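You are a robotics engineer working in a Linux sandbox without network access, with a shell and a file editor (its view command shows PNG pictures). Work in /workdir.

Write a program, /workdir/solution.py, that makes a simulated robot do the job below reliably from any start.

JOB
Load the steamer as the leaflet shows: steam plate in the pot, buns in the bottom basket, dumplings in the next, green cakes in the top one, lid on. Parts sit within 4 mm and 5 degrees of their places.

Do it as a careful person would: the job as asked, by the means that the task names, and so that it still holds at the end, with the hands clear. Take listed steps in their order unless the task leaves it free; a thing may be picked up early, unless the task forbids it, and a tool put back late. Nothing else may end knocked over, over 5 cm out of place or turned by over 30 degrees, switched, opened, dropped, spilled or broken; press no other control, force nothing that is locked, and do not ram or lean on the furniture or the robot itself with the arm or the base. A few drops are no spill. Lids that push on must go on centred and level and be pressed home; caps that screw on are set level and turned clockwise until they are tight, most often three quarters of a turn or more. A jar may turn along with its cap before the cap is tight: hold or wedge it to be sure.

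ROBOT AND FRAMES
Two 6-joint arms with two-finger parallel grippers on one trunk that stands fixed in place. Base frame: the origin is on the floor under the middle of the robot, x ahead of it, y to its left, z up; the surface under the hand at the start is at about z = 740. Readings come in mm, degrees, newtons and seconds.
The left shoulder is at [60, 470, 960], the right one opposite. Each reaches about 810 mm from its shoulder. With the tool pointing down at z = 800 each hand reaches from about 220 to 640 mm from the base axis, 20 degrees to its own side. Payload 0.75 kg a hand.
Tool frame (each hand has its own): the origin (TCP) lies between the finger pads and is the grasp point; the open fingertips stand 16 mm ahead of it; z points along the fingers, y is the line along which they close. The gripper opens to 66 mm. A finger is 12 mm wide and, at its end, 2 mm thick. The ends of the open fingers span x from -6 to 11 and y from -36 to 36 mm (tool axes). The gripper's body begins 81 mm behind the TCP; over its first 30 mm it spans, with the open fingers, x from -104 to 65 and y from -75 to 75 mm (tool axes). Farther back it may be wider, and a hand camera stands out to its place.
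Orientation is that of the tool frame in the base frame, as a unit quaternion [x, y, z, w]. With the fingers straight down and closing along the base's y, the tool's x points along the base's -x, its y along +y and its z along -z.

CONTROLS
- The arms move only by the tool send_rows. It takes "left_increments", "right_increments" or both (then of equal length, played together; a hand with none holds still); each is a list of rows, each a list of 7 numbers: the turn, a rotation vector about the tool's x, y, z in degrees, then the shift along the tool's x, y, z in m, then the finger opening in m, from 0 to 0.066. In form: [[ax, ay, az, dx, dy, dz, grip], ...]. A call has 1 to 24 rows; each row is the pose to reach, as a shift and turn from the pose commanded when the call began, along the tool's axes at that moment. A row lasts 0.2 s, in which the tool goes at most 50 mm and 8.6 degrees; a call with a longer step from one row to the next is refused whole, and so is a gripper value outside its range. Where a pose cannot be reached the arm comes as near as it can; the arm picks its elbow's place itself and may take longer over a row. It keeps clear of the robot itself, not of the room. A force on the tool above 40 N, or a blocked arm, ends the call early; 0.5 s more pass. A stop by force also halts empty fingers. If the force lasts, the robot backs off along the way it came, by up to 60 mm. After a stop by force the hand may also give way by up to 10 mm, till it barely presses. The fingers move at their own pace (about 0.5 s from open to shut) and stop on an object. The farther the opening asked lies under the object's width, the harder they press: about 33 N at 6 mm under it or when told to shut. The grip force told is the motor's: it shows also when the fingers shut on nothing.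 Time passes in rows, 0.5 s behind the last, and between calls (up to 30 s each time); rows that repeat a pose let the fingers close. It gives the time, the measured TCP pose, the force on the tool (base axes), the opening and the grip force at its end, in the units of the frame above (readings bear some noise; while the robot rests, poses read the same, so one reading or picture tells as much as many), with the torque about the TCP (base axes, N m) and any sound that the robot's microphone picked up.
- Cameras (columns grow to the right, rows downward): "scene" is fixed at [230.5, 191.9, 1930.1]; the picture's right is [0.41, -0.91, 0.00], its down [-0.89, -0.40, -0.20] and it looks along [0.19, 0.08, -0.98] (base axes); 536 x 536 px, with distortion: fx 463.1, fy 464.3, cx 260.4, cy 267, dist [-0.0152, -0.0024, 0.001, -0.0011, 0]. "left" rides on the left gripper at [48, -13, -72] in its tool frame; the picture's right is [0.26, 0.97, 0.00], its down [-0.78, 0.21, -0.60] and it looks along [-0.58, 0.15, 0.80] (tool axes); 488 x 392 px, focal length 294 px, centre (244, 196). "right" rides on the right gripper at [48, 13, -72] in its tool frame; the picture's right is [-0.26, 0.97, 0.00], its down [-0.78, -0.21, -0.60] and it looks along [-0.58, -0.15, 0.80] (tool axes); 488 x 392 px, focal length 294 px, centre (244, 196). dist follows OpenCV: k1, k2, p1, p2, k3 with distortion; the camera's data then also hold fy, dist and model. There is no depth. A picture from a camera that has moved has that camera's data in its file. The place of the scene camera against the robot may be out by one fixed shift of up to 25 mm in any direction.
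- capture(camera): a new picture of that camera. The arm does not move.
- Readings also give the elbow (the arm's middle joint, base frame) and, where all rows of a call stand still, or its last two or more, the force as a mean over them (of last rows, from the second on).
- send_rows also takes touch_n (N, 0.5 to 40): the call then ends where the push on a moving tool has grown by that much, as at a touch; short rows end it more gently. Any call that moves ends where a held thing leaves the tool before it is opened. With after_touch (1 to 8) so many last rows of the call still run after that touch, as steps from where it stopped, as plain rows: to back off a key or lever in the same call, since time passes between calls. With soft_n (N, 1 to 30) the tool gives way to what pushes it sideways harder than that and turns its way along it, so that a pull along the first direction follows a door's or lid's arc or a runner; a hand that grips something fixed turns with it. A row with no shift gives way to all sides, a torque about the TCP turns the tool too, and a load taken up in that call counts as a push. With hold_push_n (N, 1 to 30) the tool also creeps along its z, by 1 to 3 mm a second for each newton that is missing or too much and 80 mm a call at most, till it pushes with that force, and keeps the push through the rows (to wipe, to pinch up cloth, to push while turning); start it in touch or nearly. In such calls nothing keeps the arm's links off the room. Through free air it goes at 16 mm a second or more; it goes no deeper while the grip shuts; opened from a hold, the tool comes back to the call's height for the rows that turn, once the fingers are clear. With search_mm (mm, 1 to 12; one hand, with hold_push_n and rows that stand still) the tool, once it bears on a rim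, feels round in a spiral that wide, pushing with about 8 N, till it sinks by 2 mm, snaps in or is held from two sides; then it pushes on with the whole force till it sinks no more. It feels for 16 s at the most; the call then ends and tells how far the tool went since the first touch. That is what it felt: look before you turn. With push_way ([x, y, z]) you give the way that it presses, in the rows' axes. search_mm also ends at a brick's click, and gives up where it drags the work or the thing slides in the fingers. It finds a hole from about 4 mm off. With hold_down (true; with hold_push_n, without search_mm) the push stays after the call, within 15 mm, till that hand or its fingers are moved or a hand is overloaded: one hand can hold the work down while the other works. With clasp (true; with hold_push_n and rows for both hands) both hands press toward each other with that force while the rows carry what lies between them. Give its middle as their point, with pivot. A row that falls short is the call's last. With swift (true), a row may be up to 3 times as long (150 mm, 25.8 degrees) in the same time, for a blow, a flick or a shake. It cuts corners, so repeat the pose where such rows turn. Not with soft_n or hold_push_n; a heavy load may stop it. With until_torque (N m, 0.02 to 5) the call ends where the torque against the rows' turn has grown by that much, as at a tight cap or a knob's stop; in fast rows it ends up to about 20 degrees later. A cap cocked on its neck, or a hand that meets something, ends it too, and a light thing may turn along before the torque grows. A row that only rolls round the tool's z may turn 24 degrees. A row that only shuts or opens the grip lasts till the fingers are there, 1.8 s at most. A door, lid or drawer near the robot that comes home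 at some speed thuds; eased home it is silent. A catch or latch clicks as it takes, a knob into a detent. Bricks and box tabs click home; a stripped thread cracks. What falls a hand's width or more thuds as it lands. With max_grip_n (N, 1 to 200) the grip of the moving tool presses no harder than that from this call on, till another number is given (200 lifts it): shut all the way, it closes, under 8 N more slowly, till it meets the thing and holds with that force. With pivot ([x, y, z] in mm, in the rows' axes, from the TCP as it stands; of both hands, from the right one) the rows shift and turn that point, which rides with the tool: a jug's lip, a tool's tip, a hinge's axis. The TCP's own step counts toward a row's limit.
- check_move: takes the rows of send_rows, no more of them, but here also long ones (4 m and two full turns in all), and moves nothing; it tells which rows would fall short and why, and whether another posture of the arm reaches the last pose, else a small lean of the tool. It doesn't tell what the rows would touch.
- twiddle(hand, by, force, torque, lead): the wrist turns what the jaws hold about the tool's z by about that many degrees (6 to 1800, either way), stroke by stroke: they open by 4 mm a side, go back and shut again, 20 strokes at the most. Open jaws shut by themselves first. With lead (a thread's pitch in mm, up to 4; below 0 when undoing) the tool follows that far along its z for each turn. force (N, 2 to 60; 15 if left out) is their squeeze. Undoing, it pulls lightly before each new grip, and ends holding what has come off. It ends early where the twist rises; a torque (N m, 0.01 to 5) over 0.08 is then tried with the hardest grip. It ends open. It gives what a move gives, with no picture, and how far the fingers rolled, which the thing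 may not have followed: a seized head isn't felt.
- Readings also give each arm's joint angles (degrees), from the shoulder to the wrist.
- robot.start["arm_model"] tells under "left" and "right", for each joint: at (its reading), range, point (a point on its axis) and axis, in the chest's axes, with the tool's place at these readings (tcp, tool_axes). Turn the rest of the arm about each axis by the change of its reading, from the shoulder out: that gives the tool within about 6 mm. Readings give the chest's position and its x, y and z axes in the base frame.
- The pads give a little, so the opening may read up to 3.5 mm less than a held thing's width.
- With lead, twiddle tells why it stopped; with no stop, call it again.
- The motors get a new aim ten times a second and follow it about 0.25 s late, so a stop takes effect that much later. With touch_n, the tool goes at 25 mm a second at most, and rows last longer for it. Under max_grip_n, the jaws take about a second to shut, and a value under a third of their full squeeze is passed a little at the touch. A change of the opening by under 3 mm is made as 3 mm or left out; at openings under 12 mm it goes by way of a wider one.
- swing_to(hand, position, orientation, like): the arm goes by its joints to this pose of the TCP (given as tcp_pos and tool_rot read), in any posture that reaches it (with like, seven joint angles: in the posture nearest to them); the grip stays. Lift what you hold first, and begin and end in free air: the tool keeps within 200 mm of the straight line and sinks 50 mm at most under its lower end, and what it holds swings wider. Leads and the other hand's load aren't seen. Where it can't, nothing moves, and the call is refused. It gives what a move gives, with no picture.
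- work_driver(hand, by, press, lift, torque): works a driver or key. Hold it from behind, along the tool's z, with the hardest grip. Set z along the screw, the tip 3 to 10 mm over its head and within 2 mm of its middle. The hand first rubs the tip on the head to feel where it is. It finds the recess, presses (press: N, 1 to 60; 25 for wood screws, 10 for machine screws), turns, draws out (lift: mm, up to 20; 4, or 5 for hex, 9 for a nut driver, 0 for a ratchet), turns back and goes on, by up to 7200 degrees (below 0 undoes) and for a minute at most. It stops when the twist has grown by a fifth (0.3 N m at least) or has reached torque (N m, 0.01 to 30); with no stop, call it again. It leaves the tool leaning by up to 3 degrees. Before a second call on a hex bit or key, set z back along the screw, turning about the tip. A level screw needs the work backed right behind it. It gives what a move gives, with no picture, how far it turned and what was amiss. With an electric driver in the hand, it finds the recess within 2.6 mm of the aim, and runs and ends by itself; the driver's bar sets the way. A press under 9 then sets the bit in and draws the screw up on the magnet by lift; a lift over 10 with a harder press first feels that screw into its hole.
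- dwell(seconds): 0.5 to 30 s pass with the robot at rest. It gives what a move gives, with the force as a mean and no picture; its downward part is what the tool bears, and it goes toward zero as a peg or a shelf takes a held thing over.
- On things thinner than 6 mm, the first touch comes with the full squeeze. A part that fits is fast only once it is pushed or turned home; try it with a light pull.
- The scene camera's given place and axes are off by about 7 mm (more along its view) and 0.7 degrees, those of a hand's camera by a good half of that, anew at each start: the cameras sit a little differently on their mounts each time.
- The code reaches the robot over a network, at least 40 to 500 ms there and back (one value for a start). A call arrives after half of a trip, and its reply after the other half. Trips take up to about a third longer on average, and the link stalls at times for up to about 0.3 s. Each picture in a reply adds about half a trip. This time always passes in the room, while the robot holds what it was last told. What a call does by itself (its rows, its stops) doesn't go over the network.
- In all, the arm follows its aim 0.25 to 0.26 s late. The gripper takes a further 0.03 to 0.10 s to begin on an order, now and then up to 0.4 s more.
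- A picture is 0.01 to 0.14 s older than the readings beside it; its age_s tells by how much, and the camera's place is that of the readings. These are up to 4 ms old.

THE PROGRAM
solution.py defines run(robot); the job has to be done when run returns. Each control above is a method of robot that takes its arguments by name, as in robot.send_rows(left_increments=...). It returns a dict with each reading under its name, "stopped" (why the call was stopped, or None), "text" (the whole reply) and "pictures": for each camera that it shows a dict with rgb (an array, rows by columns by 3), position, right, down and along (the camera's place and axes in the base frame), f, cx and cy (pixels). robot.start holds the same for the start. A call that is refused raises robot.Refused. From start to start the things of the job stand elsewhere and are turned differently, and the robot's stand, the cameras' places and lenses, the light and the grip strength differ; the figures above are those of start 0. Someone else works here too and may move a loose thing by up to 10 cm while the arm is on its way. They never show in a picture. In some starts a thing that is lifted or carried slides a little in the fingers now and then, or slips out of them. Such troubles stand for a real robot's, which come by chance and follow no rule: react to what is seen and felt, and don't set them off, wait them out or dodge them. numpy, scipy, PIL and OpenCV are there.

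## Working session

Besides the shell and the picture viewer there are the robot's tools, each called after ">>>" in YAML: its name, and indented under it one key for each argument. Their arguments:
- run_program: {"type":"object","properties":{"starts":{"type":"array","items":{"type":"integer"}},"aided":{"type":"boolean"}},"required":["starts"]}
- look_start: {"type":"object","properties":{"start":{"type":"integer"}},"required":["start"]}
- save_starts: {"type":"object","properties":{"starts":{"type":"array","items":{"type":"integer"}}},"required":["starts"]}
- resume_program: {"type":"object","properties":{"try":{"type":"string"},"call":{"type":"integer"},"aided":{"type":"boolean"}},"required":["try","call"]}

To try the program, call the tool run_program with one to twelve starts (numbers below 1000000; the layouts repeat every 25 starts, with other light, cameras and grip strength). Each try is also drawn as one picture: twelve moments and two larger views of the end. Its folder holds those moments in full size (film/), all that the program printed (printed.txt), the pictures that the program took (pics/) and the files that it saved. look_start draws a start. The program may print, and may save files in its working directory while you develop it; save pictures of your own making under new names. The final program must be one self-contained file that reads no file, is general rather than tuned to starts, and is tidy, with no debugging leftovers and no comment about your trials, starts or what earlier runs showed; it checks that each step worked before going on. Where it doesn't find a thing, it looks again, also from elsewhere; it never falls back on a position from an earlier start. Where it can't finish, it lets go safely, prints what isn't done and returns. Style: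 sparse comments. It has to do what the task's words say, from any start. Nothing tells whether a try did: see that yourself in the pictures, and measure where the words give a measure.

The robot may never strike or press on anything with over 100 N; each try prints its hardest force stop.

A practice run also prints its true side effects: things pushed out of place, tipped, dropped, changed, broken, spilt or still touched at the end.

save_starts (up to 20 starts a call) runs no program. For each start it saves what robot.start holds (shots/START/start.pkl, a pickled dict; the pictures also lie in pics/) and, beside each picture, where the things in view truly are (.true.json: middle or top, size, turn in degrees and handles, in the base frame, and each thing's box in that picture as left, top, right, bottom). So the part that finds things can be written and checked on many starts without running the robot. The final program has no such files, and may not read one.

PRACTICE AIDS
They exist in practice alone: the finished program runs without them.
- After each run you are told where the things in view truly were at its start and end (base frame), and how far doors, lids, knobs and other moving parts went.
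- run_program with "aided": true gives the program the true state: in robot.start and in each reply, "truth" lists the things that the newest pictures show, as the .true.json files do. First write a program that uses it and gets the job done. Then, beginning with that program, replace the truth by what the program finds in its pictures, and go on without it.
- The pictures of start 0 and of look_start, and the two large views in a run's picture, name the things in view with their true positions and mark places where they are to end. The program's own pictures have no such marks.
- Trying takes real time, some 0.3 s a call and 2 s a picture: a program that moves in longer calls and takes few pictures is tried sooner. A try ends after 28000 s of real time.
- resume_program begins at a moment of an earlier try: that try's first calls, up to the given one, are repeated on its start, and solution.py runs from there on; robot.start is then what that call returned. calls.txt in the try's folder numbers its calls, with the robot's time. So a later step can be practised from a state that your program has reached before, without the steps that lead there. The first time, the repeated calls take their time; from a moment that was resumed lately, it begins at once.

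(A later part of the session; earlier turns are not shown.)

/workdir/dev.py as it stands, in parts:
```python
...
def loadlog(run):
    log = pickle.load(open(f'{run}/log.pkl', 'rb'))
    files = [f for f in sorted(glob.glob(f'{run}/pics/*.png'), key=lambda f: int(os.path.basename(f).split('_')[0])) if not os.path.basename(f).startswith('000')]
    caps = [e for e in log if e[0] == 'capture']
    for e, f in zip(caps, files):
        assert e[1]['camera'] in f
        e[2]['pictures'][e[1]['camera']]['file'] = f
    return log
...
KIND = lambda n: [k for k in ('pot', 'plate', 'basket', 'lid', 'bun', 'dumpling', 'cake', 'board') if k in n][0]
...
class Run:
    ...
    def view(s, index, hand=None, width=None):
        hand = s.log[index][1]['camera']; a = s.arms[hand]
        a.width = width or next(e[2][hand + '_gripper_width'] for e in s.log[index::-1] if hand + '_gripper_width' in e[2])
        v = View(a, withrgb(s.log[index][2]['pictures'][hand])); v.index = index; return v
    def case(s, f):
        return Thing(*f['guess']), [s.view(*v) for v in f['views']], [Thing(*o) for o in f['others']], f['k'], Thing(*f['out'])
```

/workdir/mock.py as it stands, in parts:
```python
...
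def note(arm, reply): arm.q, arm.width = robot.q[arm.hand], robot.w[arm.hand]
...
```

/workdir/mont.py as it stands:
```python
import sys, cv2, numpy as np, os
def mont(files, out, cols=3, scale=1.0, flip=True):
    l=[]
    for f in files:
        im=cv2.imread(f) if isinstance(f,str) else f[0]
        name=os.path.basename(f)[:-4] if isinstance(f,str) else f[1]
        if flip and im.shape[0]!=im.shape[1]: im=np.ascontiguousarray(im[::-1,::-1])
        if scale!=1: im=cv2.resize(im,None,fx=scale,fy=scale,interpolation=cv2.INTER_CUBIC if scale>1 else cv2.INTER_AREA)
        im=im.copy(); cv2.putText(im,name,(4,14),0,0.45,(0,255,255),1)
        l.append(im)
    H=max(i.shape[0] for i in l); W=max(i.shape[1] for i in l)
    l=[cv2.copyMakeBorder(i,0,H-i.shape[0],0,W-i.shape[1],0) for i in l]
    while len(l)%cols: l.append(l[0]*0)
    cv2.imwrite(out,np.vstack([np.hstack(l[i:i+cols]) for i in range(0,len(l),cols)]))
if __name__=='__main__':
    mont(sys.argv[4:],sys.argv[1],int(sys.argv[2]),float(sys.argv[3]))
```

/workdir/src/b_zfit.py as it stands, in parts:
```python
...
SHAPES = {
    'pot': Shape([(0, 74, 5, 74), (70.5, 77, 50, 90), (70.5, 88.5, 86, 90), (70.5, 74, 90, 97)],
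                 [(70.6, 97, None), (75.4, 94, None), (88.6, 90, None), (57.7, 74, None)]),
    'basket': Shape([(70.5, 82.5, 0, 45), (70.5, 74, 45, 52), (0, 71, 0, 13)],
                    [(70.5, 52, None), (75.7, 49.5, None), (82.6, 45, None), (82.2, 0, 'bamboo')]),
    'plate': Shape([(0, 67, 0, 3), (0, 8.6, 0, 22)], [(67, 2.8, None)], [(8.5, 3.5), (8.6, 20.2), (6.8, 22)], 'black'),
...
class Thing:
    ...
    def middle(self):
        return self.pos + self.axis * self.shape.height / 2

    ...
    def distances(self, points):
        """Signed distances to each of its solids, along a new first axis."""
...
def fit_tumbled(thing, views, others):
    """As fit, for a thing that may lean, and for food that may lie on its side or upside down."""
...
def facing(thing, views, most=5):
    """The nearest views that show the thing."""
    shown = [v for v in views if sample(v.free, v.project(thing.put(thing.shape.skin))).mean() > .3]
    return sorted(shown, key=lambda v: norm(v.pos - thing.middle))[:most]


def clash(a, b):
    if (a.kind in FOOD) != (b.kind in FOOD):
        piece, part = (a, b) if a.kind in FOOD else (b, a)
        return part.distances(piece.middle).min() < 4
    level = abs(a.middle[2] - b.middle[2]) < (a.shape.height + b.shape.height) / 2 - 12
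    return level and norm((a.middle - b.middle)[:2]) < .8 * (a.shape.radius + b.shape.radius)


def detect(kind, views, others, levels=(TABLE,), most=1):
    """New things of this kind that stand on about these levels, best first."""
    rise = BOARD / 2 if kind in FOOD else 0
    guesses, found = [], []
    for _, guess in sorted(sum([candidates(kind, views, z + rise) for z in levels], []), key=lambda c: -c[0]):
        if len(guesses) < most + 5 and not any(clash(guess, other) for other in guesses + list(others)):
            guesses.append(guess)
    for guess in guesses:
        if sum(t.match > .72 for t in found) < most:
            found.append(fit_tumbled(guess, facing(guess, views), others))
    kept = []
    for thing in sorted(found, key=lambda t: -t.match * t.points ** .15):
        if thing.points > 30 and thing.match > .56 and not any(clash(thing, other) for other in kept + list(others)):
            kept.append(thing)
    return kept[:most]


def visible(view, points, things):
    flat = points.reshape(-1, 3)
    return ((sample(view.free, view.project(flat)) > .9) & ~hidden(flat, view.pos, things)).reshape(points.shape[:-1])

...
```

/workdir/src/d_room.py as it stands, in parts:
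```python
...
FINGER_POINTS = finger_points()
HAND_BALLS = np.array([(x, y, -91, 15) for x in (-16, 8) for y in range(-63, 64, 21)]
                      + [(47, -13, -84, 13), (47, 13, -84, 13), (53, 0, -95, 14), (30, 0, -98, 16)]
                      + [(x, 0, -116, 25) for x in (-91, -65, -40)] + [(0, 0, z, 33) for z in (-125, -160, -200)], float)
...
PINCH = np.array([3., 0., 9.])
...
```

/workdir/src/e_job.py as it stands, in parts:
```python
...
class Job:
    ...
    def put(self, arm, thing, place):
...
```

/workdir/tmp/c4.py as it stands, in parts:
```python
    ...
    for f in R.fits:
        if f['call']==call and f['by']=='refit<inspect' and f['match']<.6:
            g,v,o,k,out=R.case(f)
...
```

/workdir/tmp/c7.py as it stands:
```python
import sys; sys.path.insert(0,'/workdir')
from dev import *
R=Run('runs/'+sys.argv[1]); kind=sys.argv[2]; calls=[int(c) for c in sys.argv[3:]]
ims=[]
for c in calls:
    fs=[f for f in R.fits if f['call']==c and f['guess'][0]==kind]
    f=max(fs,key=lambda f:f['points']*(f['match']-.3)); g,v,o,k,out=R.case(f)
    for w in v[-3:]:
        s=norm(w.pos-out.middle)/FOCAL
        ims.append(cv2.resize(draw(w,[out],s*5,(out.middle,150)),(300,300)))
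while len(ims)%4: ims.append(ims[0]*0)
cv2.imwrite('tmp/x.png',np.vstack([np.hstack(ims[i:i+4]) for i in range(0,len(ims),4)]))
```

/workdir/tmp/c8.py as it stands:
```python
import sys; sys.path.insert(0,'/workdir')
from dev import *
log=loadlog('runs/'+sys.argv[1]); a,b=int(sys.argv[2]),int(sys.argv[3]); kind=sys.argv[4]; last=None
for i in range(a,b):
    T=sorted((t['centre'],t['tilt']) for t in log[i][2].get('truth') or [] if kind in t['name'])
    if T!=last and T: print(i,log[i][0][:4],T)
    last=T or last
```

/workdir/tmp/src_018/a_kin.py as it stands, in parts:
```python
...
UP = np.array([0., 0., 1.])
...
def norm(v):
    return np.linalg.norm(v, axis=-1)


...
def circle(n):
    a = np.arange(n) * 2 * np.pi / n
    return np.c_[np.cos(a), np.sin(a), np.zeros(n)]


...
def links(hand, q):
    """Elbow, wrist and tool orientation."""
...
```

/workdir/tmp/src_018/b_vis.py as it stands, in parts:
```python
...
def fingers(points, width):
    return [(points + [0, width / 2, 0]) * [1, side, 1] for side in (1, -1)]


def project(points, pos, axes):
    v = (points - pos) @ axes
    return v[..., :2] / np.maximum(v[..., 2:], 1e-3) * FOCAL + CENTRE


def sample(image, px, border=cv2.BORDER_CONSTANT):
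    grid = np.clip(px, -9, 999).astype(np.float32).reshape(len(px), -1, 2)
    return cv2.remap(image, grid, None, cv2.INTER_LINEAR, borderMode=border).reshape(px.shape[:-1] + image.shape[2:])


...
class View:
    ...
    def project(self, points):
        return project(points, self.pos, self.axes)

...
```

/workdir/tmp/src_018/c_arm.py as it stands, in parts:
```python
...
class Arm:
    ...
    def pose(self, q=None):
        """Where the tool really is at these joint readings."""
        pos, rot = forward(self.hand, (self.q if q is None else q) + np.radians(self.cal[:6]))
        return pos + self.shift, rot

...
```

```bash
cd /workdir && for r in runs/01[2-8]_start*; do [ -f $r/notes.txt ] && grep -v '   follow\|   route' $r/notes.txt | grep -A3 'slipped' | grep 'slipped\|found' | awk -v r=$r '/slipped/{k=$4} /found/{if(k) print substr(r,6), k, $(NF-2); k=""}'; done | awk '{printf "%s %s %d; ", $1,$2,$3}'; echo; python3 - <<'E'
import sys; sys.path.insert(0,'/workdir')
from dev import *
R=Run('runs/020_start0')
for f in R.fits:
    if 86<=f['call']<=96 and f['guess'][0]=='cake' and f['by'].startswith('fit_tumbled'):
        o=Thing(*f['out']); print(f['call'],f['by'],Thing(*f['guess']).middle.round(),o.middle.round(),round(o.tilt),round(f['match'],2),f['points']) if f['match']>.4 or f['k'].get('tilt')==10 else 0
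v=[R.view(i) for i in range(86,96) if R.log[i][0]=='capture']
t=Thing('cake',[329,-30,768.]); 
cv2.imwrite('tmp/x.png',np.vstack([np.hstack([w.rgb[::-1,::-1,::-1] for w in v[k:k+2]]) for k in (0,2)]))
E
```

```text
014_start1 lid 0; 014_start1 lid 0; 015_start10 bun 8; 015_start13 cake 0; 015_start2 cake 1; 015_start23 dumpling 0; 015_start8 bun 6; 015_start8 cake 10; 015_start8 cake 1; 016_start1 dumpling 1; 016_start1 cake 175; 016_start10 basket 0; 016_start10 cake 20; 016_start11 basket 0; 016_start11 bun 37; 016_start17 basket 0; 016_start17 cake 0; 016_start17 cake 1; 016_start17 cake 0; 016_start20 basket 0; 018_start12 cake 0; 018_start41 bun 15; 018_start41 dumpling 91; 018_start47 dumpling 178; 018_start47 dumpling 93; 
90 fit_tumbled<detect [282.  96. 774.] [279. 110. 759.] 14 0.9 172
92 fit_tumbled<detect [282.  96. 774.] [278. 111. 758.] 15 0.9 182
94 fit_tumbled<detect [ 354. -117.  774.] [ 357. -119.  760.] 2 0.92 152
96 fit_tumbled<detect [282.  96. 774.] [278. 111. 758.] 15 0.9 182
```

View /workdir/tmp/x.png

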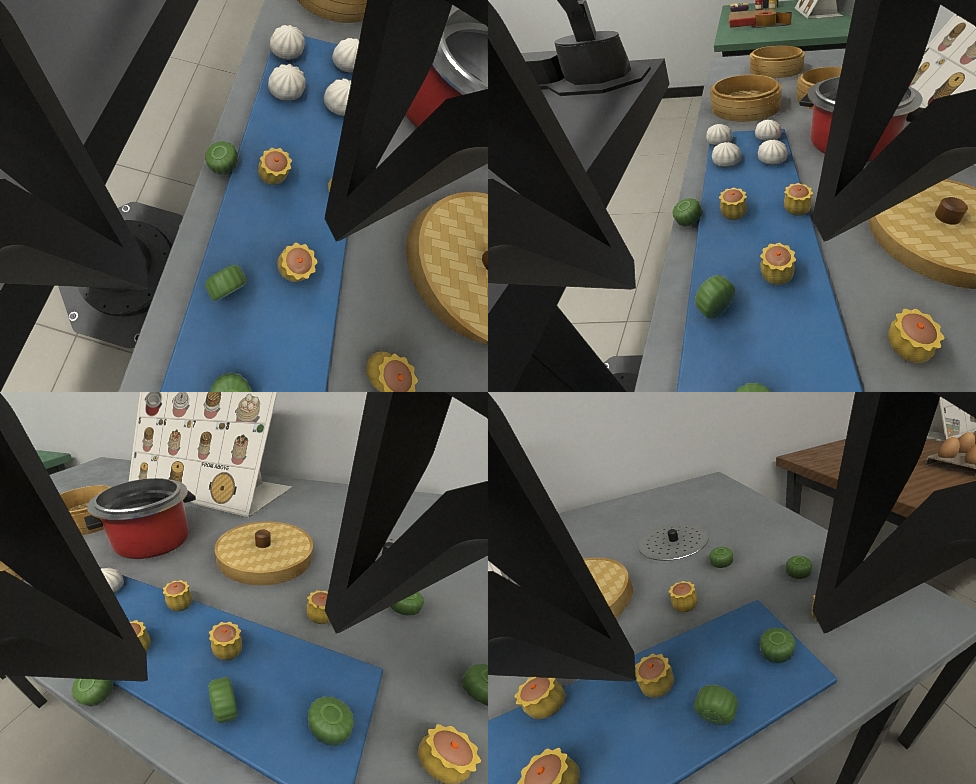

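```bash
cd /workdir && grep -v '   follow\|   route' runs/020_start2/notes.txt | awk '$1>=232 && $1<=310' | grep 'found\|examined\|down' | cut -c1-100; grep -v '   follow\|   route' runs/020_start6/notes.txt | grep -A2 'SEARCH bun' | cut -c1-100;  grep -v '   follow\|   route' runs/020_start6/notes.txt | awk '$1>=375' | cut -c1-120 | head -48
```

```text
232 examined [330.2 221.2 767.9] 177.44 0.72 144
245   down [ 1.3 -2.4 20.9] 65.88
251 found [336.8 246.5 765.9] 6.41 0.90 96
257 examined [338.4 246.8 756.9] 168.35 0.74 144
270   down [ 0.7 -2.3 19.7] 66.19
276 found [317.6 227.2 767.9] 144.23 0.79 96
282 examined [318.1 227.1 768. ] 143.20 0.69 144
295   down [-1.7 -0.9 19.8] 65.64
301 found [341.4 233.1 765.1] 5.87 0.90 96
307 examined [342.5 233.1 764.8] 5.48 0.71 144
199 SEARCH bun [330.  179.3 775.4]
209 found [291.  139.2 767.7] 80.66 0.60 220
215 examined [289.4 138.1 763.5] 123.02 0.71 144
--
229 SEARCH bun [331.6 155.3 784.2]
233 found [332.3 153.1 775.8] 3.55 0.87 96
239 examined [331.9 153.8 777.5] 3.41 0.77 144
       [ 0.03843312,  0.99926117]]), array([ 76.04103851, 256.42686462])) leaflet (array([-0.8674011 , -0.02688422,  0.4
375   refit dumpling [345.6  21.1 766.9] [-0.1 -0.1  0.2] tilt 178.64 match 0.61 96
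375   refit bun [417.4 104.2 765.4] [0.8 1.2 0.3] tilt 2.68 match 0.62 12
375   refit bun [294.7  62.4 761.9] [ 0.5 -0.5  0.1] tilt 4.27 match 0.28 31
375   refit dumpling [421.3  35.1 761.1] [ 0.1  0.9 -0.4] tilt 1.58 match 0.62 52
375   refit cake [295.8 -27.8 756.2] [ 1.5  0.7 -0.2] tilt 16.84 match 0.76 29
375   refit dumpling [376.7 -36.1 762.1] [ 0.7  0.5 -0.2] tilt 0.43 match 0.40 18
375   refit bun [332.7 153.7 776.3] [ 0.6 -0.  -0.3] tilt 4.77 match 0.24 48
382 examined [332.1 153.9 776.7] 4.68 0.78 144
382   plan right dumpling grasp 5 yaw 20.00 cost 1.95 2.94
386   refit dumpling [345.6  20.9 767.3] [ 0.  -0.2  0.4] tilt 178.91 match 0.59 96
386   refit bun [417.4 104.1 765.4] [0.8 1.1 0.4] tilt 2.76 match 0.56 14
386   refit bun [295.1  62.7 762. ] [0.4 0.3 0.1] tilt 4.27 match 0.36 33
386   refit dumpling [421.2  35.  761.2] [-0.1 -0.1  0.1] tilt 1.46 match 0.60 48
386   refit cake [295.7 -27.4 756.2] [-0.1  0.4 -0. ] tilt 17.58 match 0.76 37
386   refit dumpling [376.8 -36.  762.3] [0.8 0.6 0. ] tilt 0.30 match 0.42 16
386   refit bun [332.5 155.3 776.8] [0.4 1.4 0.2] tilt 4.56 match 0.21 48
393 examined [332.  153.7 776.8] 5.45 0.78 144
393   plan right dumpling grasp 5 yaw 350.00 cost 1.88 2.89
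397   refit dumpling [345.7  20.8 767.4] [ 0.  -0.1  0.1] tilt 179.45 match 0.59 96
397   refit bun [417.4 104.1 765.4] [0.8 1.2 0.3] tilt 2.71 match 0.59 15
397   refit bun [294.7  62.9 762.1] [-0.4  0.2  0.1] tilt 4.31 match 0.36 40
397   refit dumpling [421.1  34.5 761.1] [-0.1 -0.5 -0.1] tilt 0.93 match 0.61 46
397   refit cake [295.4 -27.3 756.1] [-0.4  0.1 -0. ] tilt 17.78 match 0.85 37
397   refit dumpling [376.5 -35.9 762.1] [ 0.5  0.7 -0.2] tilt 0.41 match 0.43 16
397   refit bun [332.1 155.2 777.1] [0.1 1.5 0.3] tilt 5.38 match 0.21 48
404 examined [332.1 153.6 776.7] 4.79 0.78 144
404   plan right dumpling grasp 5 yaw 310.00 cost 1.80 2.81
408 failed: the dumpling does not keep still
408   relay dumpling 14.00 0.00 inf None None []
408   relay dumpling 28.00 0.00 220348.85 right [ 366. -120.  748.] []
408   relay dumpling 28.00 10.00 220447.44 right [ 366. -120.  748.] []
408   relay dumpling 28.00 22.00 220406.43 right [ 366. -120.  748.] []
408   relay dumpling 100.00 0.00 10.17 right [354.  24. 748.] []
408 TRANSFER right dumpling [345.5  20.7 782.7] [354.  24. 748.] 100.00
408   plan right dumpling grasp 5 yaw 310.00 cost 1.80 2.81
410   refit dumpling [345.2  21.  767.6] [-0.4  0.2  0.2] tilt 178.70 match 0.71 48
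410   refit bun [416.6 102.2 765. ] [-0.  -0.7 -0.1] tilt 2.64 match 0.93 16
410   refit bun [293.3  65.4 761.9] [-1.4  2.5 -0.2] tilt 4.53 match 0.57 48
410   refit dumpling [420.4  33.4 761.3] [-0.8 -1.1  0.2] tilt 0.65 match 0.63 68
410   refit cake [294.6 -27.1 756. ] [-0.8  0.2 -0.1] tilt 17.51 match 0.79 66
410   refit bun [332.6 150.8 775.4] [ 0.5 -2.8 -1.3] tilt 4.40 match 0.46 48
410   plan right dumpling grasp 5 yaw 90.00 cost 1.82 2.79
412   refit dumpling [345.   21.6 766.4] [-0.3  0.6 -1.2] tilt 177.80 match 0.61 96
412   refit bun [417.3 103.4 765.1] [0.7 0.5 0. ] tilt 2.58 match 0.57 15
412   refit bun [294.6  63.5 761.4] [ 1.3 -1.9 -0.5] tilt 4.53 match 0.29 37
412   refit dumpling [420.9  34.6 761. ] [ 0.5  1.2 -0.3] tilt 0.96 match 0.59 46
412   refit cake [295.5 -27.5 755.8] [ 0.9 -0.4 -0.2] tilt 17.84 match 0.79 42
```

```bash
cd /workdir && grep -v '   follow\|   route\|refit [bc]' runs/020_start6/notes.txt | awk '$1>=322 && $1<=372' | cut -c1-120 | tail -n +2; python3 tmp/c8.py 020_start6 322 372 dumpling | sed 's/.*\(send\|capt\)/\1/' | grep -o '(\[3[0-9][0-9].0, [0-9]*.0, [0-9]*.0\], [0-9]*)' | uniq | tr '\n' ' '; grep -v '   follow\|   route\|refit' runs/020_start2/notes.txt | grep -B8 'out of reach' | cut -c1-120;  python3 tmp/c7.py 020_start2 bun 232 257 282 307
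```

```text
322   relay dumpling 14.00 0.00 220537.97 right [426. -36. 748.] []
322   relay dumpling 28.00 0.00 3830.43 right [342.  96. 748.] []
322   relay dumpling 28.00 10.00 1300.38 right [342.  96. 748.] []
322   relay dumpling 28.00 22.00 252.37 right [426. -36. 748.] []
322   relay dumpling 100.00 0.00 8.89 right [354.  24. 748.] []
322 TRANSFER right dumpling [356.6  25.4 785.1] [354.  24. 748.] 100.00
322   plan right dumpling grasp 6 yaw 40.00 cost 1.15 1.81
327   refit dumpling [351.9  22.2 770. ] [-0.2  0.  -0.8] tilt 159.08 match 0.69 48
327   refit dumpling [419.8  32.3 762.9] [-0.8 -0.5 -0.3] tilt 0.35 match 0.78 47
327   refit dumpling [376.1 -36.3 762.5] [-1.2  2.1 -0. ] tilt 0.23 match 0.58 34
327   plan right dumpling grasp 6 yaw 40.00 cost 1.47 2.19
329   refit dumpling [351.9  22.2 769.1] [-0. -0. -1.] tilt 159.32 match 0.54 96
329   refit dumpling [419.7  32.3 762.3] [-0.2 -0.  -0.6] tilt 0.36 match 0.69 68
329   refit dumpling [376.  -36.6 762.3] [-0.2 -0.3 -0.2] tilt 0.38 match 0.63 68
334 grasped dumpling 34.20 [-1.6  2.3 -0.6]
335   put 0.70
339   down [ 5.7  2.5 32.4] 98.96
340 failed: something is in the way of the dumpling
345 SEARCH dumpling [349.8  24.3 748. ]
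352 found [345.3  20.5 770.2] 179.75 0.86 96
358 examined [345.1  20.6 769.9] 178.82 0.72 144
358   relay dumpling 14.00 0.00 inf None None []
358   relay dumpling 28.00 0.00 220346.69 right [ 366. -120.  748.] []
358   relay dumpling 28.00 10.00 220445.28 right [ 366. -120.  748.] []
358   relay dumpling 28.00 22.00 220406.29 right [ 366. -120.  748.] []
358   relay dumpling 100.00 0.00 9.79 right [354.  24. 748.] []
358 TRANSFER right dumpling [345.   20.8 785.1] [354.  24. 748.] 100.00
358   plan right dumpling grasp 5 yaw 140.00 cost 1.58 2.54
362   refit dumpling [345.6  20.6 768.7] [ 0.5  0.  -1.2] tilt 178.83 match 0.69 48
362   refit dumpling [420.3  32.8 762.3] [0.6 0.5 0. ] tilt 0.33 match 0.70 68
362   plan right dumpling grasp 5 yaw 90.00 cost 1.80 2.75
364   refit dumpling [345.7  21.2 766.7] [ 0.1  0.6 -2. ] tilt 178.66 match 0.66 96
364   refit dumpling [421.2  34.2 761.5] [ 0.9  1.4 -0.8] tilt 1.09 match 0.63 59
364   refit dumpling [376.8 -36.3 762.4] [0.8 0.3 0.1] tilt 0.27 match 0.45 19
371 examined [332.  153.7 776.6] 4.77 0.76 144
371   plan right dumpling grasp 5 yaw 50.00 cost 1.93 2.89
([339.0, 13.0, 765.0], 160) ([338.0, 14.0, 766.0], 164) ([338.0, 14.0, 817.0], 164) ([354.0, 8.0, 809.0], 123) ([358.0, 5.0, 816.0], 105) ([360.0, 9.0, 777.0], 105) ([363.0, 8.0, 777.0], 104) ([356.0, 4.0, 812.0], 105) ([346.0, 10.0, 808.0], 141) ([338.0, 14.0, 817.0], 164) ([337.0, 14.0, 766.0], 164) ([334.0, 11.0, 764.0], 180) 150   relay dumpling 36 12.00 3.18 right [474. -12. 740.] []
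150 TRANSFER right dumpling [487.8 -30.2 738.7] [474. -12. 740.] 36
150   plan right dumpling grasp 4 yaw 40.00 cost 1.01 1.69
154   plan right dumpling grasp 3 yaw 50.00 cost 0.97 1.61
160 grasped dumpling 34.50 [0.3 0.1 1. ]
162   load [ 1.1 -1.4  0.5] axis [ 0.4 -0.6 -0. ] match 0.62 46 34.50
162   put 0.69
165   load [ 2.1 -0.3  0.9] axis [ 0.7 -0.5 -0.1] match 0.51 46 34.50
165 failed: a pose is out of reach
```

View /workdir/tmp/x.png

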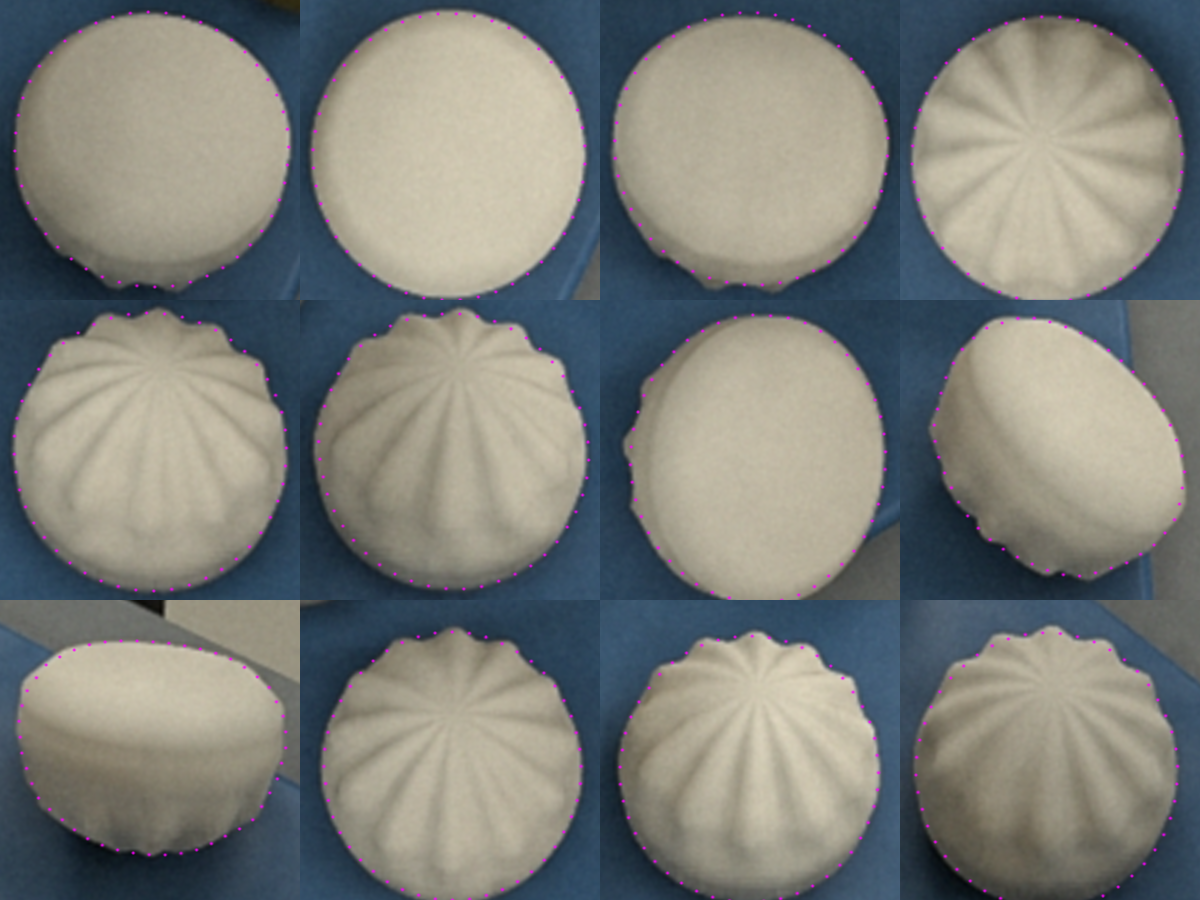

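```bash
cd /workdir && awk '$1>=334 && $1<=341' runs/020_start6/notes.txt | cut -c1-170; python3 - <<'E'
import sys; sys.path.insert(0,'/workdir')
from dev import *
log=loadlog('runs/020_start6')
for i in range(335,341):
    e=log[i][2]; print(i,log[i][0],e.get('right_force'),e.get('right_joint angles'),e.get('right_tcp_pos'),e.get('right_elbow'))
print([(t['name'][-8:],t['centre']) for t in log[339][2]['truth']])
log=loadlog('runs/020_start2')
for i in range(162,166):
    e=log[i][2]; print(i,log[i][0],e.get('right_joint angles'))
E
awk '$1>=162 && $1<=165' runs/020_start2/notes.txt | cut -c1-170
```

```text
334 grasped dumpling 34.20 [-1.6  2.3 -0.6]
335    follow right 6 [-0.4  0.3  1.1] [ 0.  -0.2  0.1  0.1 -0.  -0.3] 34.20 [ 0.  -0.  -0.1  0.   0.  -0. ]
335   put 0.70
335    route ((0, np.int64(0)), (np.int64(0), np.int64(60)), (np.int64(60), 60)) 0.00 [41.8 31.6] 3
337    follow right 23 [ 0.7 -0.5 -0.7] [-0.   0.1  0.1 -0.2 -0.1  0. ] 34.20 [ 0. -0. -0. -0.  0. -0.]
338    follow right 5 [2.4 2.4 5.8] [-0.  -0.  -1.  -0.4  0.6 -0.1] 34.20 [ 0.  -0.  -0.2 -0.2  0.2 -0. ]
339    follow right 4 [ 3.8  1.9 10.3] [-0.1 -0.8 -0.3 -0.7  0.3  0.5] 34.20 [ 0.  -0.  -0.2 -0.2  0.2 -0. ]
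339   down [ 5.7  2.5 32.4] 98.96
340    follow right 7 [-0.8 -1.  -4. ] [ 0.   0.2  0.5 -0.  -0.4  0.1] 34.20 [ 0.   0.  -0.  -0.2  0.1  0. ]
340 failed: something is in the way of the dumpling
340    route ((0, np.int64(0)), (np.int64(0), np.int64(54)), (np.int64(54), 54)) 0.00 [28.  40.8] 3
335 send_rows [-2.6, -9.5, 0.5] [69.7, 51.6, 0.0, 59.3, -32.8, 70.5, -20.5] [349.6, 18.0, 820.8] [154.9, -215.0, 1100.2]
336 send_rows [1.3, 2.3, -1.1] [72.3, 59.2, 0.0, 47.4, -40.1, 85.0, -65.1] [348.9, 13.7, 825.5] [147.9, -195.0, 1061.8]
337 send_rows [1.9, 6.5, 3.2] [72.3, 63.7, 0.0, 46.1, -40.7, 81.7, -62.2] [351.3, 18.4, 786.9] [150.0, -188.9, 1040.1]
338 send_rows [0.8, -1.6, 5.0] [72.2, 64.1, 0.0, 45.8, -41.4, 82.0, -61.7] [353.9, 16.9, 786.4] [150.9, -188.0, 1037.9]
339 send_rows [1.9, 5.8, -2.0] [72.4, 59.3, 0.0, 48.0, -39.9, 84.6, -64.8] [347.5, 13.3, 822.2] [147.0, -195.0, 1062.0]
340 send_rows [3.9, 9.9, -2.6] [67.9, 46.8, 0.0, 66.7, -27.4, 61.3, 9.5] [345.5, 18.7, 821.2] [158.1, -230.0, 1122.0]
[('amer pot', [565.0, 150.0, 788.0]), ('am plate', [660.0, -238.0, 751.0]), ('r basket', [570.0, 355.0, 766.0]), ('hite bun', [323.0, 145.0, 764.0]), ('hite bun', [406.0, 172.0, 764.0]), ('hite bun', [280.0, 58.0, 761.0]), ('hite bun', [407.0, 93.0, 764.0]), ('r basket', [553.0, 541.0, 766.0]), ('dumpling', [324.0, -178.0, 764.0]), ('dumpling', [409.0, 22.0, 764.0]), ('dumpling', [363.0, -46.0, 764.0]), ('dumpling', [280.0, -244.0, 756.0]), ('dumpling', [356.0, 4.0, 812.0]), ('r basket', [375.0, 345.0, 766.0]), ('ice cake', [390.0, -96.0, 758.0]), ('ice cake', [282.0, -35.0, 755.0])]
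162 send_rows [54.1, 56.8, 0.0, 48.3, -19.1, 70.0, -61.4]
163 send_rows [58.8, 56.0, 0.0, 51.2, -30.8, 68.7, -91.9]
164 capture None
165 send_rows [50.3, 56.8, 0.0, 46.3, -10.1, 71.1, -36.9]
162   load [ 1.1 -1.4  0.5] axis [ 0.4 -0.6 -0. ] match 0.62 46 34.50
162   put 0.69
162    route ((0, np.int64(0)), (np.int64(0), np.int64(53)), (np.int64(53), 53)) 0.00 [49.8 53.5] 3
164    follow right 21 [ 0.  -2.3 -3.9] [-0.   0.1  0.7 -0.4 -0.4  0.2] 34.50 [ 0.1  0.1  0.2 -0.1 -0.2  0. ]
165   load [ 2.1 -0.3  0.9] axis [ 0.7 -0.5 -0.1] match 0.51 46 34.50
165 failed: a pose is out of reach
165    route ((0, np.int64(0)), (np.int64(0), np.int64(56)), (np.int64(56), 56)) 0.00 [49.7 50.9] 3
```

```bash
cd /workdir && python3 - <<'E'
import sys; sys.path.insert(0,'/workdir')
from dev import *
R=Run('runs/020_start6'); a=R.arms['right']; a.note(R.log[338][2]); pos,rot=a.pose()
T=R.log[338][2]['truth']
held=min([t for t in T if 'dump' in t['name']],key=lambda t:norm(t['centre']-pos))
off=pos+rot@PINCH-held['centre']; print(off, rot)
for t in T:
    c=np.array(t['centre'])+off*[1,1,0]; l=(c-pos)@rot
    if norm(l)<200:
        k=KIND(t['name']); th=Thing(k,c-UP*SHAPES[k].height/2); sk=(th.put(th.shape.skin)-pos)@rot
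        d=norm(sk[:,None]-HAND_BALLS[:,:3])-HAND_BALLS[:,3]; i=np.argmin(sk[:,2]); 
        print(k,t['centre'],l.round(),'ball gap %.1f'%d.min(), sk[np.argmin(d.min(1))].round(), 'finger gap %.1f'%th.distances(pos+np.vstack(fingers(FINGER_POINTS,34))@rot.T).min())
e,w,_=links('right',a.q); print(e,w)
E
```

```text
[ 7.73 12.27  0.49] [[ 0.67 -0.49  0.56]
 [-0.4  -0.87 -0.3 ]
 [ 0.63 -0.02 -0.78]]
bun [323.0, 145.0, 764.0] [-86. -99. -43.] ball gap 57.7 [-72. -90. -53.] finger gap 58.8
bun [406.0, 172.0, 764.0] [ -42. -164.   -5.] ball gap 99.3 [ -45. -140.  -12.] finger gap 102.5
bun [280.0, 58.0, 761.0] [-83.  -2. -39.] ball gap 33.7 [-81.  -5. -59.] finger gap 39.6
bun [407.0, 93.0, 764.0] [-10. -95.  19.] ball gap 80.3 [ -7. -90.  -0.] finger gap 47.1
dumpling [324.0, -178.0, 764.0] [ 42. 181.  53.] ball gap 152.3 [ 45. 166.  36.] finger gap 144.8
dumpling [409.0, 22.0, 764.0] [ 20. -35.  41.] ball gap 94.8 [ 16. -40.  19.] finger gap 11.0
dumpling [363.0, -46.0, 764.0] [16. 47. 35.] ball gap 89.2 [12. 42. 13.] finger gap 14.7
dumpling [363.0, 8.0, 777.0] [3. 0. 9.] ball gap 63.7 [ -1.  -5. -13.] finger gap -0.7
cake [390.0, -96.0, 758.0] [50. 78. 70.] ball gap 130.9 [42. 72. 51.] finger gap 68.9
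cake [282.0, -35.0, 755.0] [-48.  78.  -6.] ball gap 62.9 [-56.  73. -25.] finger gap 33.5
[ 150.51 -188.38 1037.75] [236.8   80.09 935.38]
```

View /workdir/runs/020_start6/film.png

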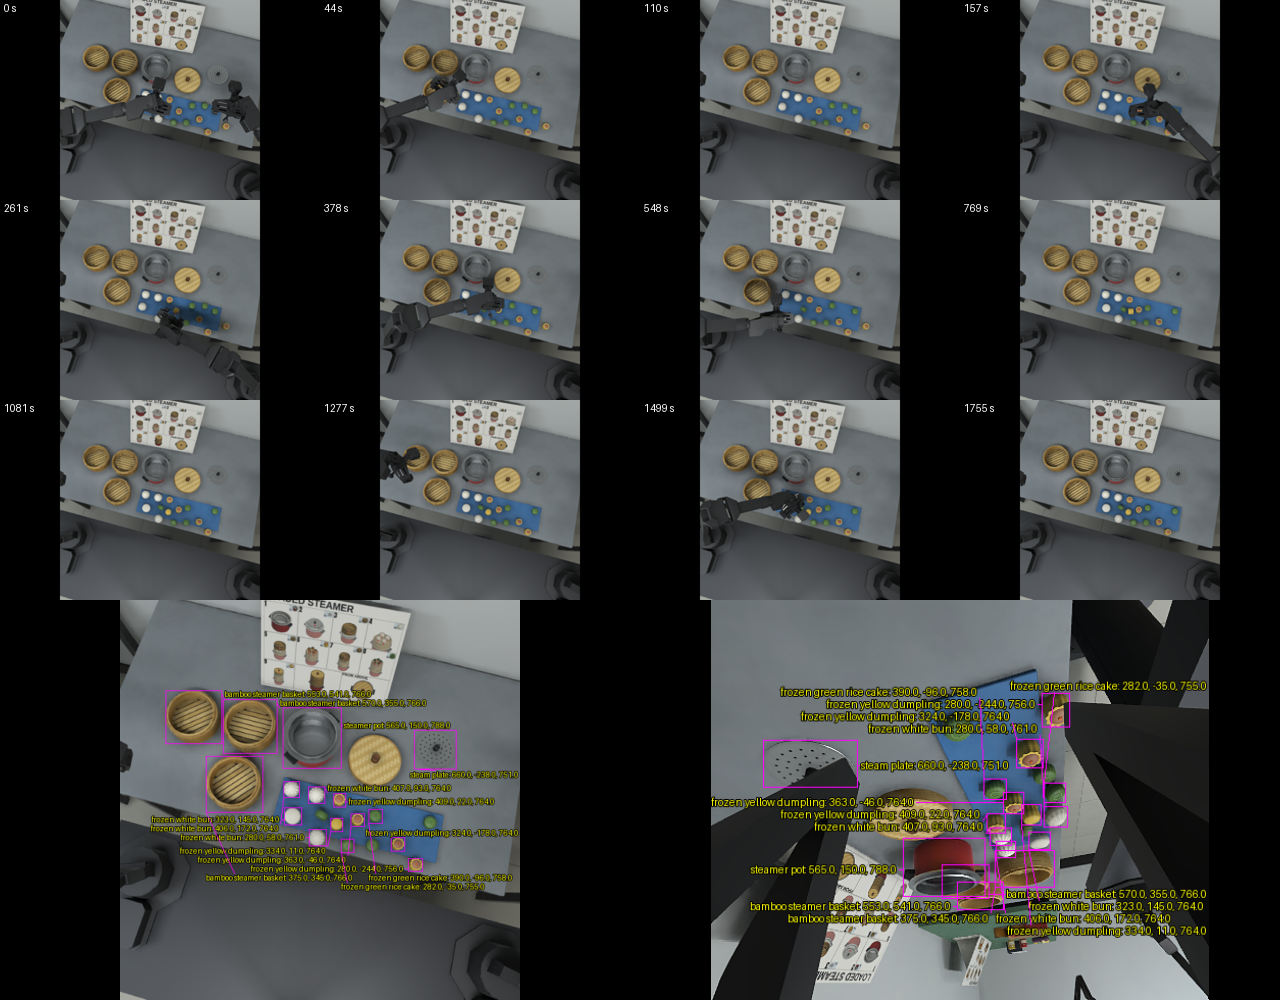

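```bash
cd /workdir && python3 - <<'E'
def sub(f, a, b, n=1):
    s = open(f).read(); assert s.count(a) >= 1, a; assert n == 0 or s.count(a) == n, (a, s.count(a)); open(f, 'w').write(s.replace(a, b))
z='src/b_zfit.py'
sub(z, """    for guess in guesses:
        if sum(t.match > .72 for t in found) < most:
            found.append(fit_tumbled(guess, facing(guess, views), others))
    kept = []
    for thing in sorted(found, key=lambda t: -t.match * t.points ** .15):
        if thing.points > 30 and thing.match > .56 and not any(clash(thing, other) for other in kept + list(others)):
            kept.append(thing)
    return kept[:most]
""", """    kept = []
    for guess in guesses:
        if sum(t.match > .72 for t in kept) < most:
            found.append(fit_tumbled(guess, facing(guess, views), others))
            kept = []
            for thing in sorted(found, key=lambda t: -t.match * t.points ** .15):
                if thing.points > 30 and thing.match > .56 and not any(clash(thing, other) for other in kept + list(others)):
                    kept.append(thing)
    return kept[:most]
""")
E
cat > tmp/c9.py <<'E'
import sys; sys.path.insert(0,'/workdir')
from dev import *
def ripple(bun, views):
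    up = bun.axis[2] > 0
    out=[]
    for v in views:
        rings = np.array([bun.put(circle(96) * r + UP * (z if up else 0)) for r, z in ((9, 31.5), (12, 30), (15, 28.5))])
        px = v.project(rings)
        if (sample(v.free, px) > .9).all():
            light = np.log(sample(v.image, px).mean(-1) + .02)
            out.append(norm(abs(np.fft.rfft(light))[:, 9:16]).mean() / 48)
    return np.array(out)
for run in sys.argv[1:]:
    R=Run('runs/'+run); res={}
    for f in R.fits:
        if f['guess'][0]=='bun' and f['by'] in ('fit_tumbled<examine','refit<inspect','fit_tumbled<detect') and f['match']>.45 and (f['by']!='fit_tumbled<detect' or f['match']>.7):
            key=(f['call'],f['by'],tuple((Thing(*f['out']).middle[:2]/40).round()))
            if key not in res or res[key]['points']*(res[key]['match']-.45)<f['points']*(f['match']-.45): res[key]=f
    rows={}
    for (c,by,_),f in res.items():
        g,v,o,k,out=R.case(f); T=[t for t in R.log[v[-1].index][2].get('truth') or [] if 'bun' in t['name']]
        t=min(T,key=lambda t:norm(t['centre']-out.middle)) if T else None
        if t is None or norm(t['centre']-out.middle)>35: continue
        r=ripple(out,v)
        if len(r): rows.setdefault((by[-7:],'up' if t['tilt']<50 else 'down' if t['tilt']>130 else 'side'),[]).append(r.max())
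    print(run,{k:(len(v),round(1000*min(v)),round(1000*max(v))) for k,v in rows.items()})
E
python3 tmp/c9.py 020_start0 020_start2 020_start6 020_start13 018_start41 018_start47 & python3 tmp/c9.py 018_start9 018_start12 018_start19 018_start21 018_start28 018_start36 018_start49 018_start29; wait
```

```text
020_start0 {('<detect', 'up'): (8, 29, 71), ('<detect', 'down'): (1, 9, 9), ('examine', 'down'): (1, 3, 3), ('examine', 'up'): (1, 68, 68)}
020_start2 {('<detect', 'up'): (10, 13, 57), ('<detect', 'side'): (1, 46, 46), ('examine', 'side'): (1, 56, 56), ('<detect', 'down'): (2, 4, 5), ('examine', 'down'): (3, 5, 14), ('examine', 'up'): (3, 29, 65)}
020_start6 {('<detect', 'up'): (14, 22, 69), ('examine', 'side'): (2, 7, 65), ('<detect', 'down'): (1, 2, 2), ('examine', 'down'): (17, 3, 6), ('examine', 'up'): (3, 31, 35)}
020_start13 {('<detect', 'up'): (11, 23, 57), ('<detect', 'down'): (1, 6, 6), ('examine', 'down'): (1, 6, 6), ('examine', 'up'): (1, 68, 68)}
018_start41 {('<detect', 'up'): (9, 8, 61), ('inspect', 'up'): (13, 64, 74), ('<detect', 'down'): (1, 4, 4), ('examine', 'down'): (1, 6, 6), ('examine', 'up'): (1, 55, 55)}
018_start47 {('<detect', 'up'): (8, 11, 56), ('inspect', 'up'): (10, 66, 81)}
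018_start9 {('<detect', 'up'): (8, 36, 63), ('inspect', 'up'): (10, 71, 97)}
018_start12 {('<detect', 'up'): (8, 26, 84), ('inspect', 'up'): (10, 86, 104)}
018_start19 {('<detect', 'up'): (12, 27, 55), ('inspect', 'up'): (10, 61, 87)}
018_start21 {('<detect', 'up'): (9, 38, 61), ('inspect', 'up'): (12, 71, 92)}
018_start28 {('<detect', 'up'): (8, 18, 62), ('inspect', 'up'): (12, 66, 90)}
018_start36 {('<detect', 'up'): (6, 21, 51), ('inspect', 'up'): (10, 52, 77)}
018_start49 {('<detect', 'up'): (10, 18, 73), ('inspect', 'up'): (10, 73, 91)}
018_start29 {('<detect', 'up'): (12, 21, 66), ('inspect', 'up'): (10, 64, 78)}
```

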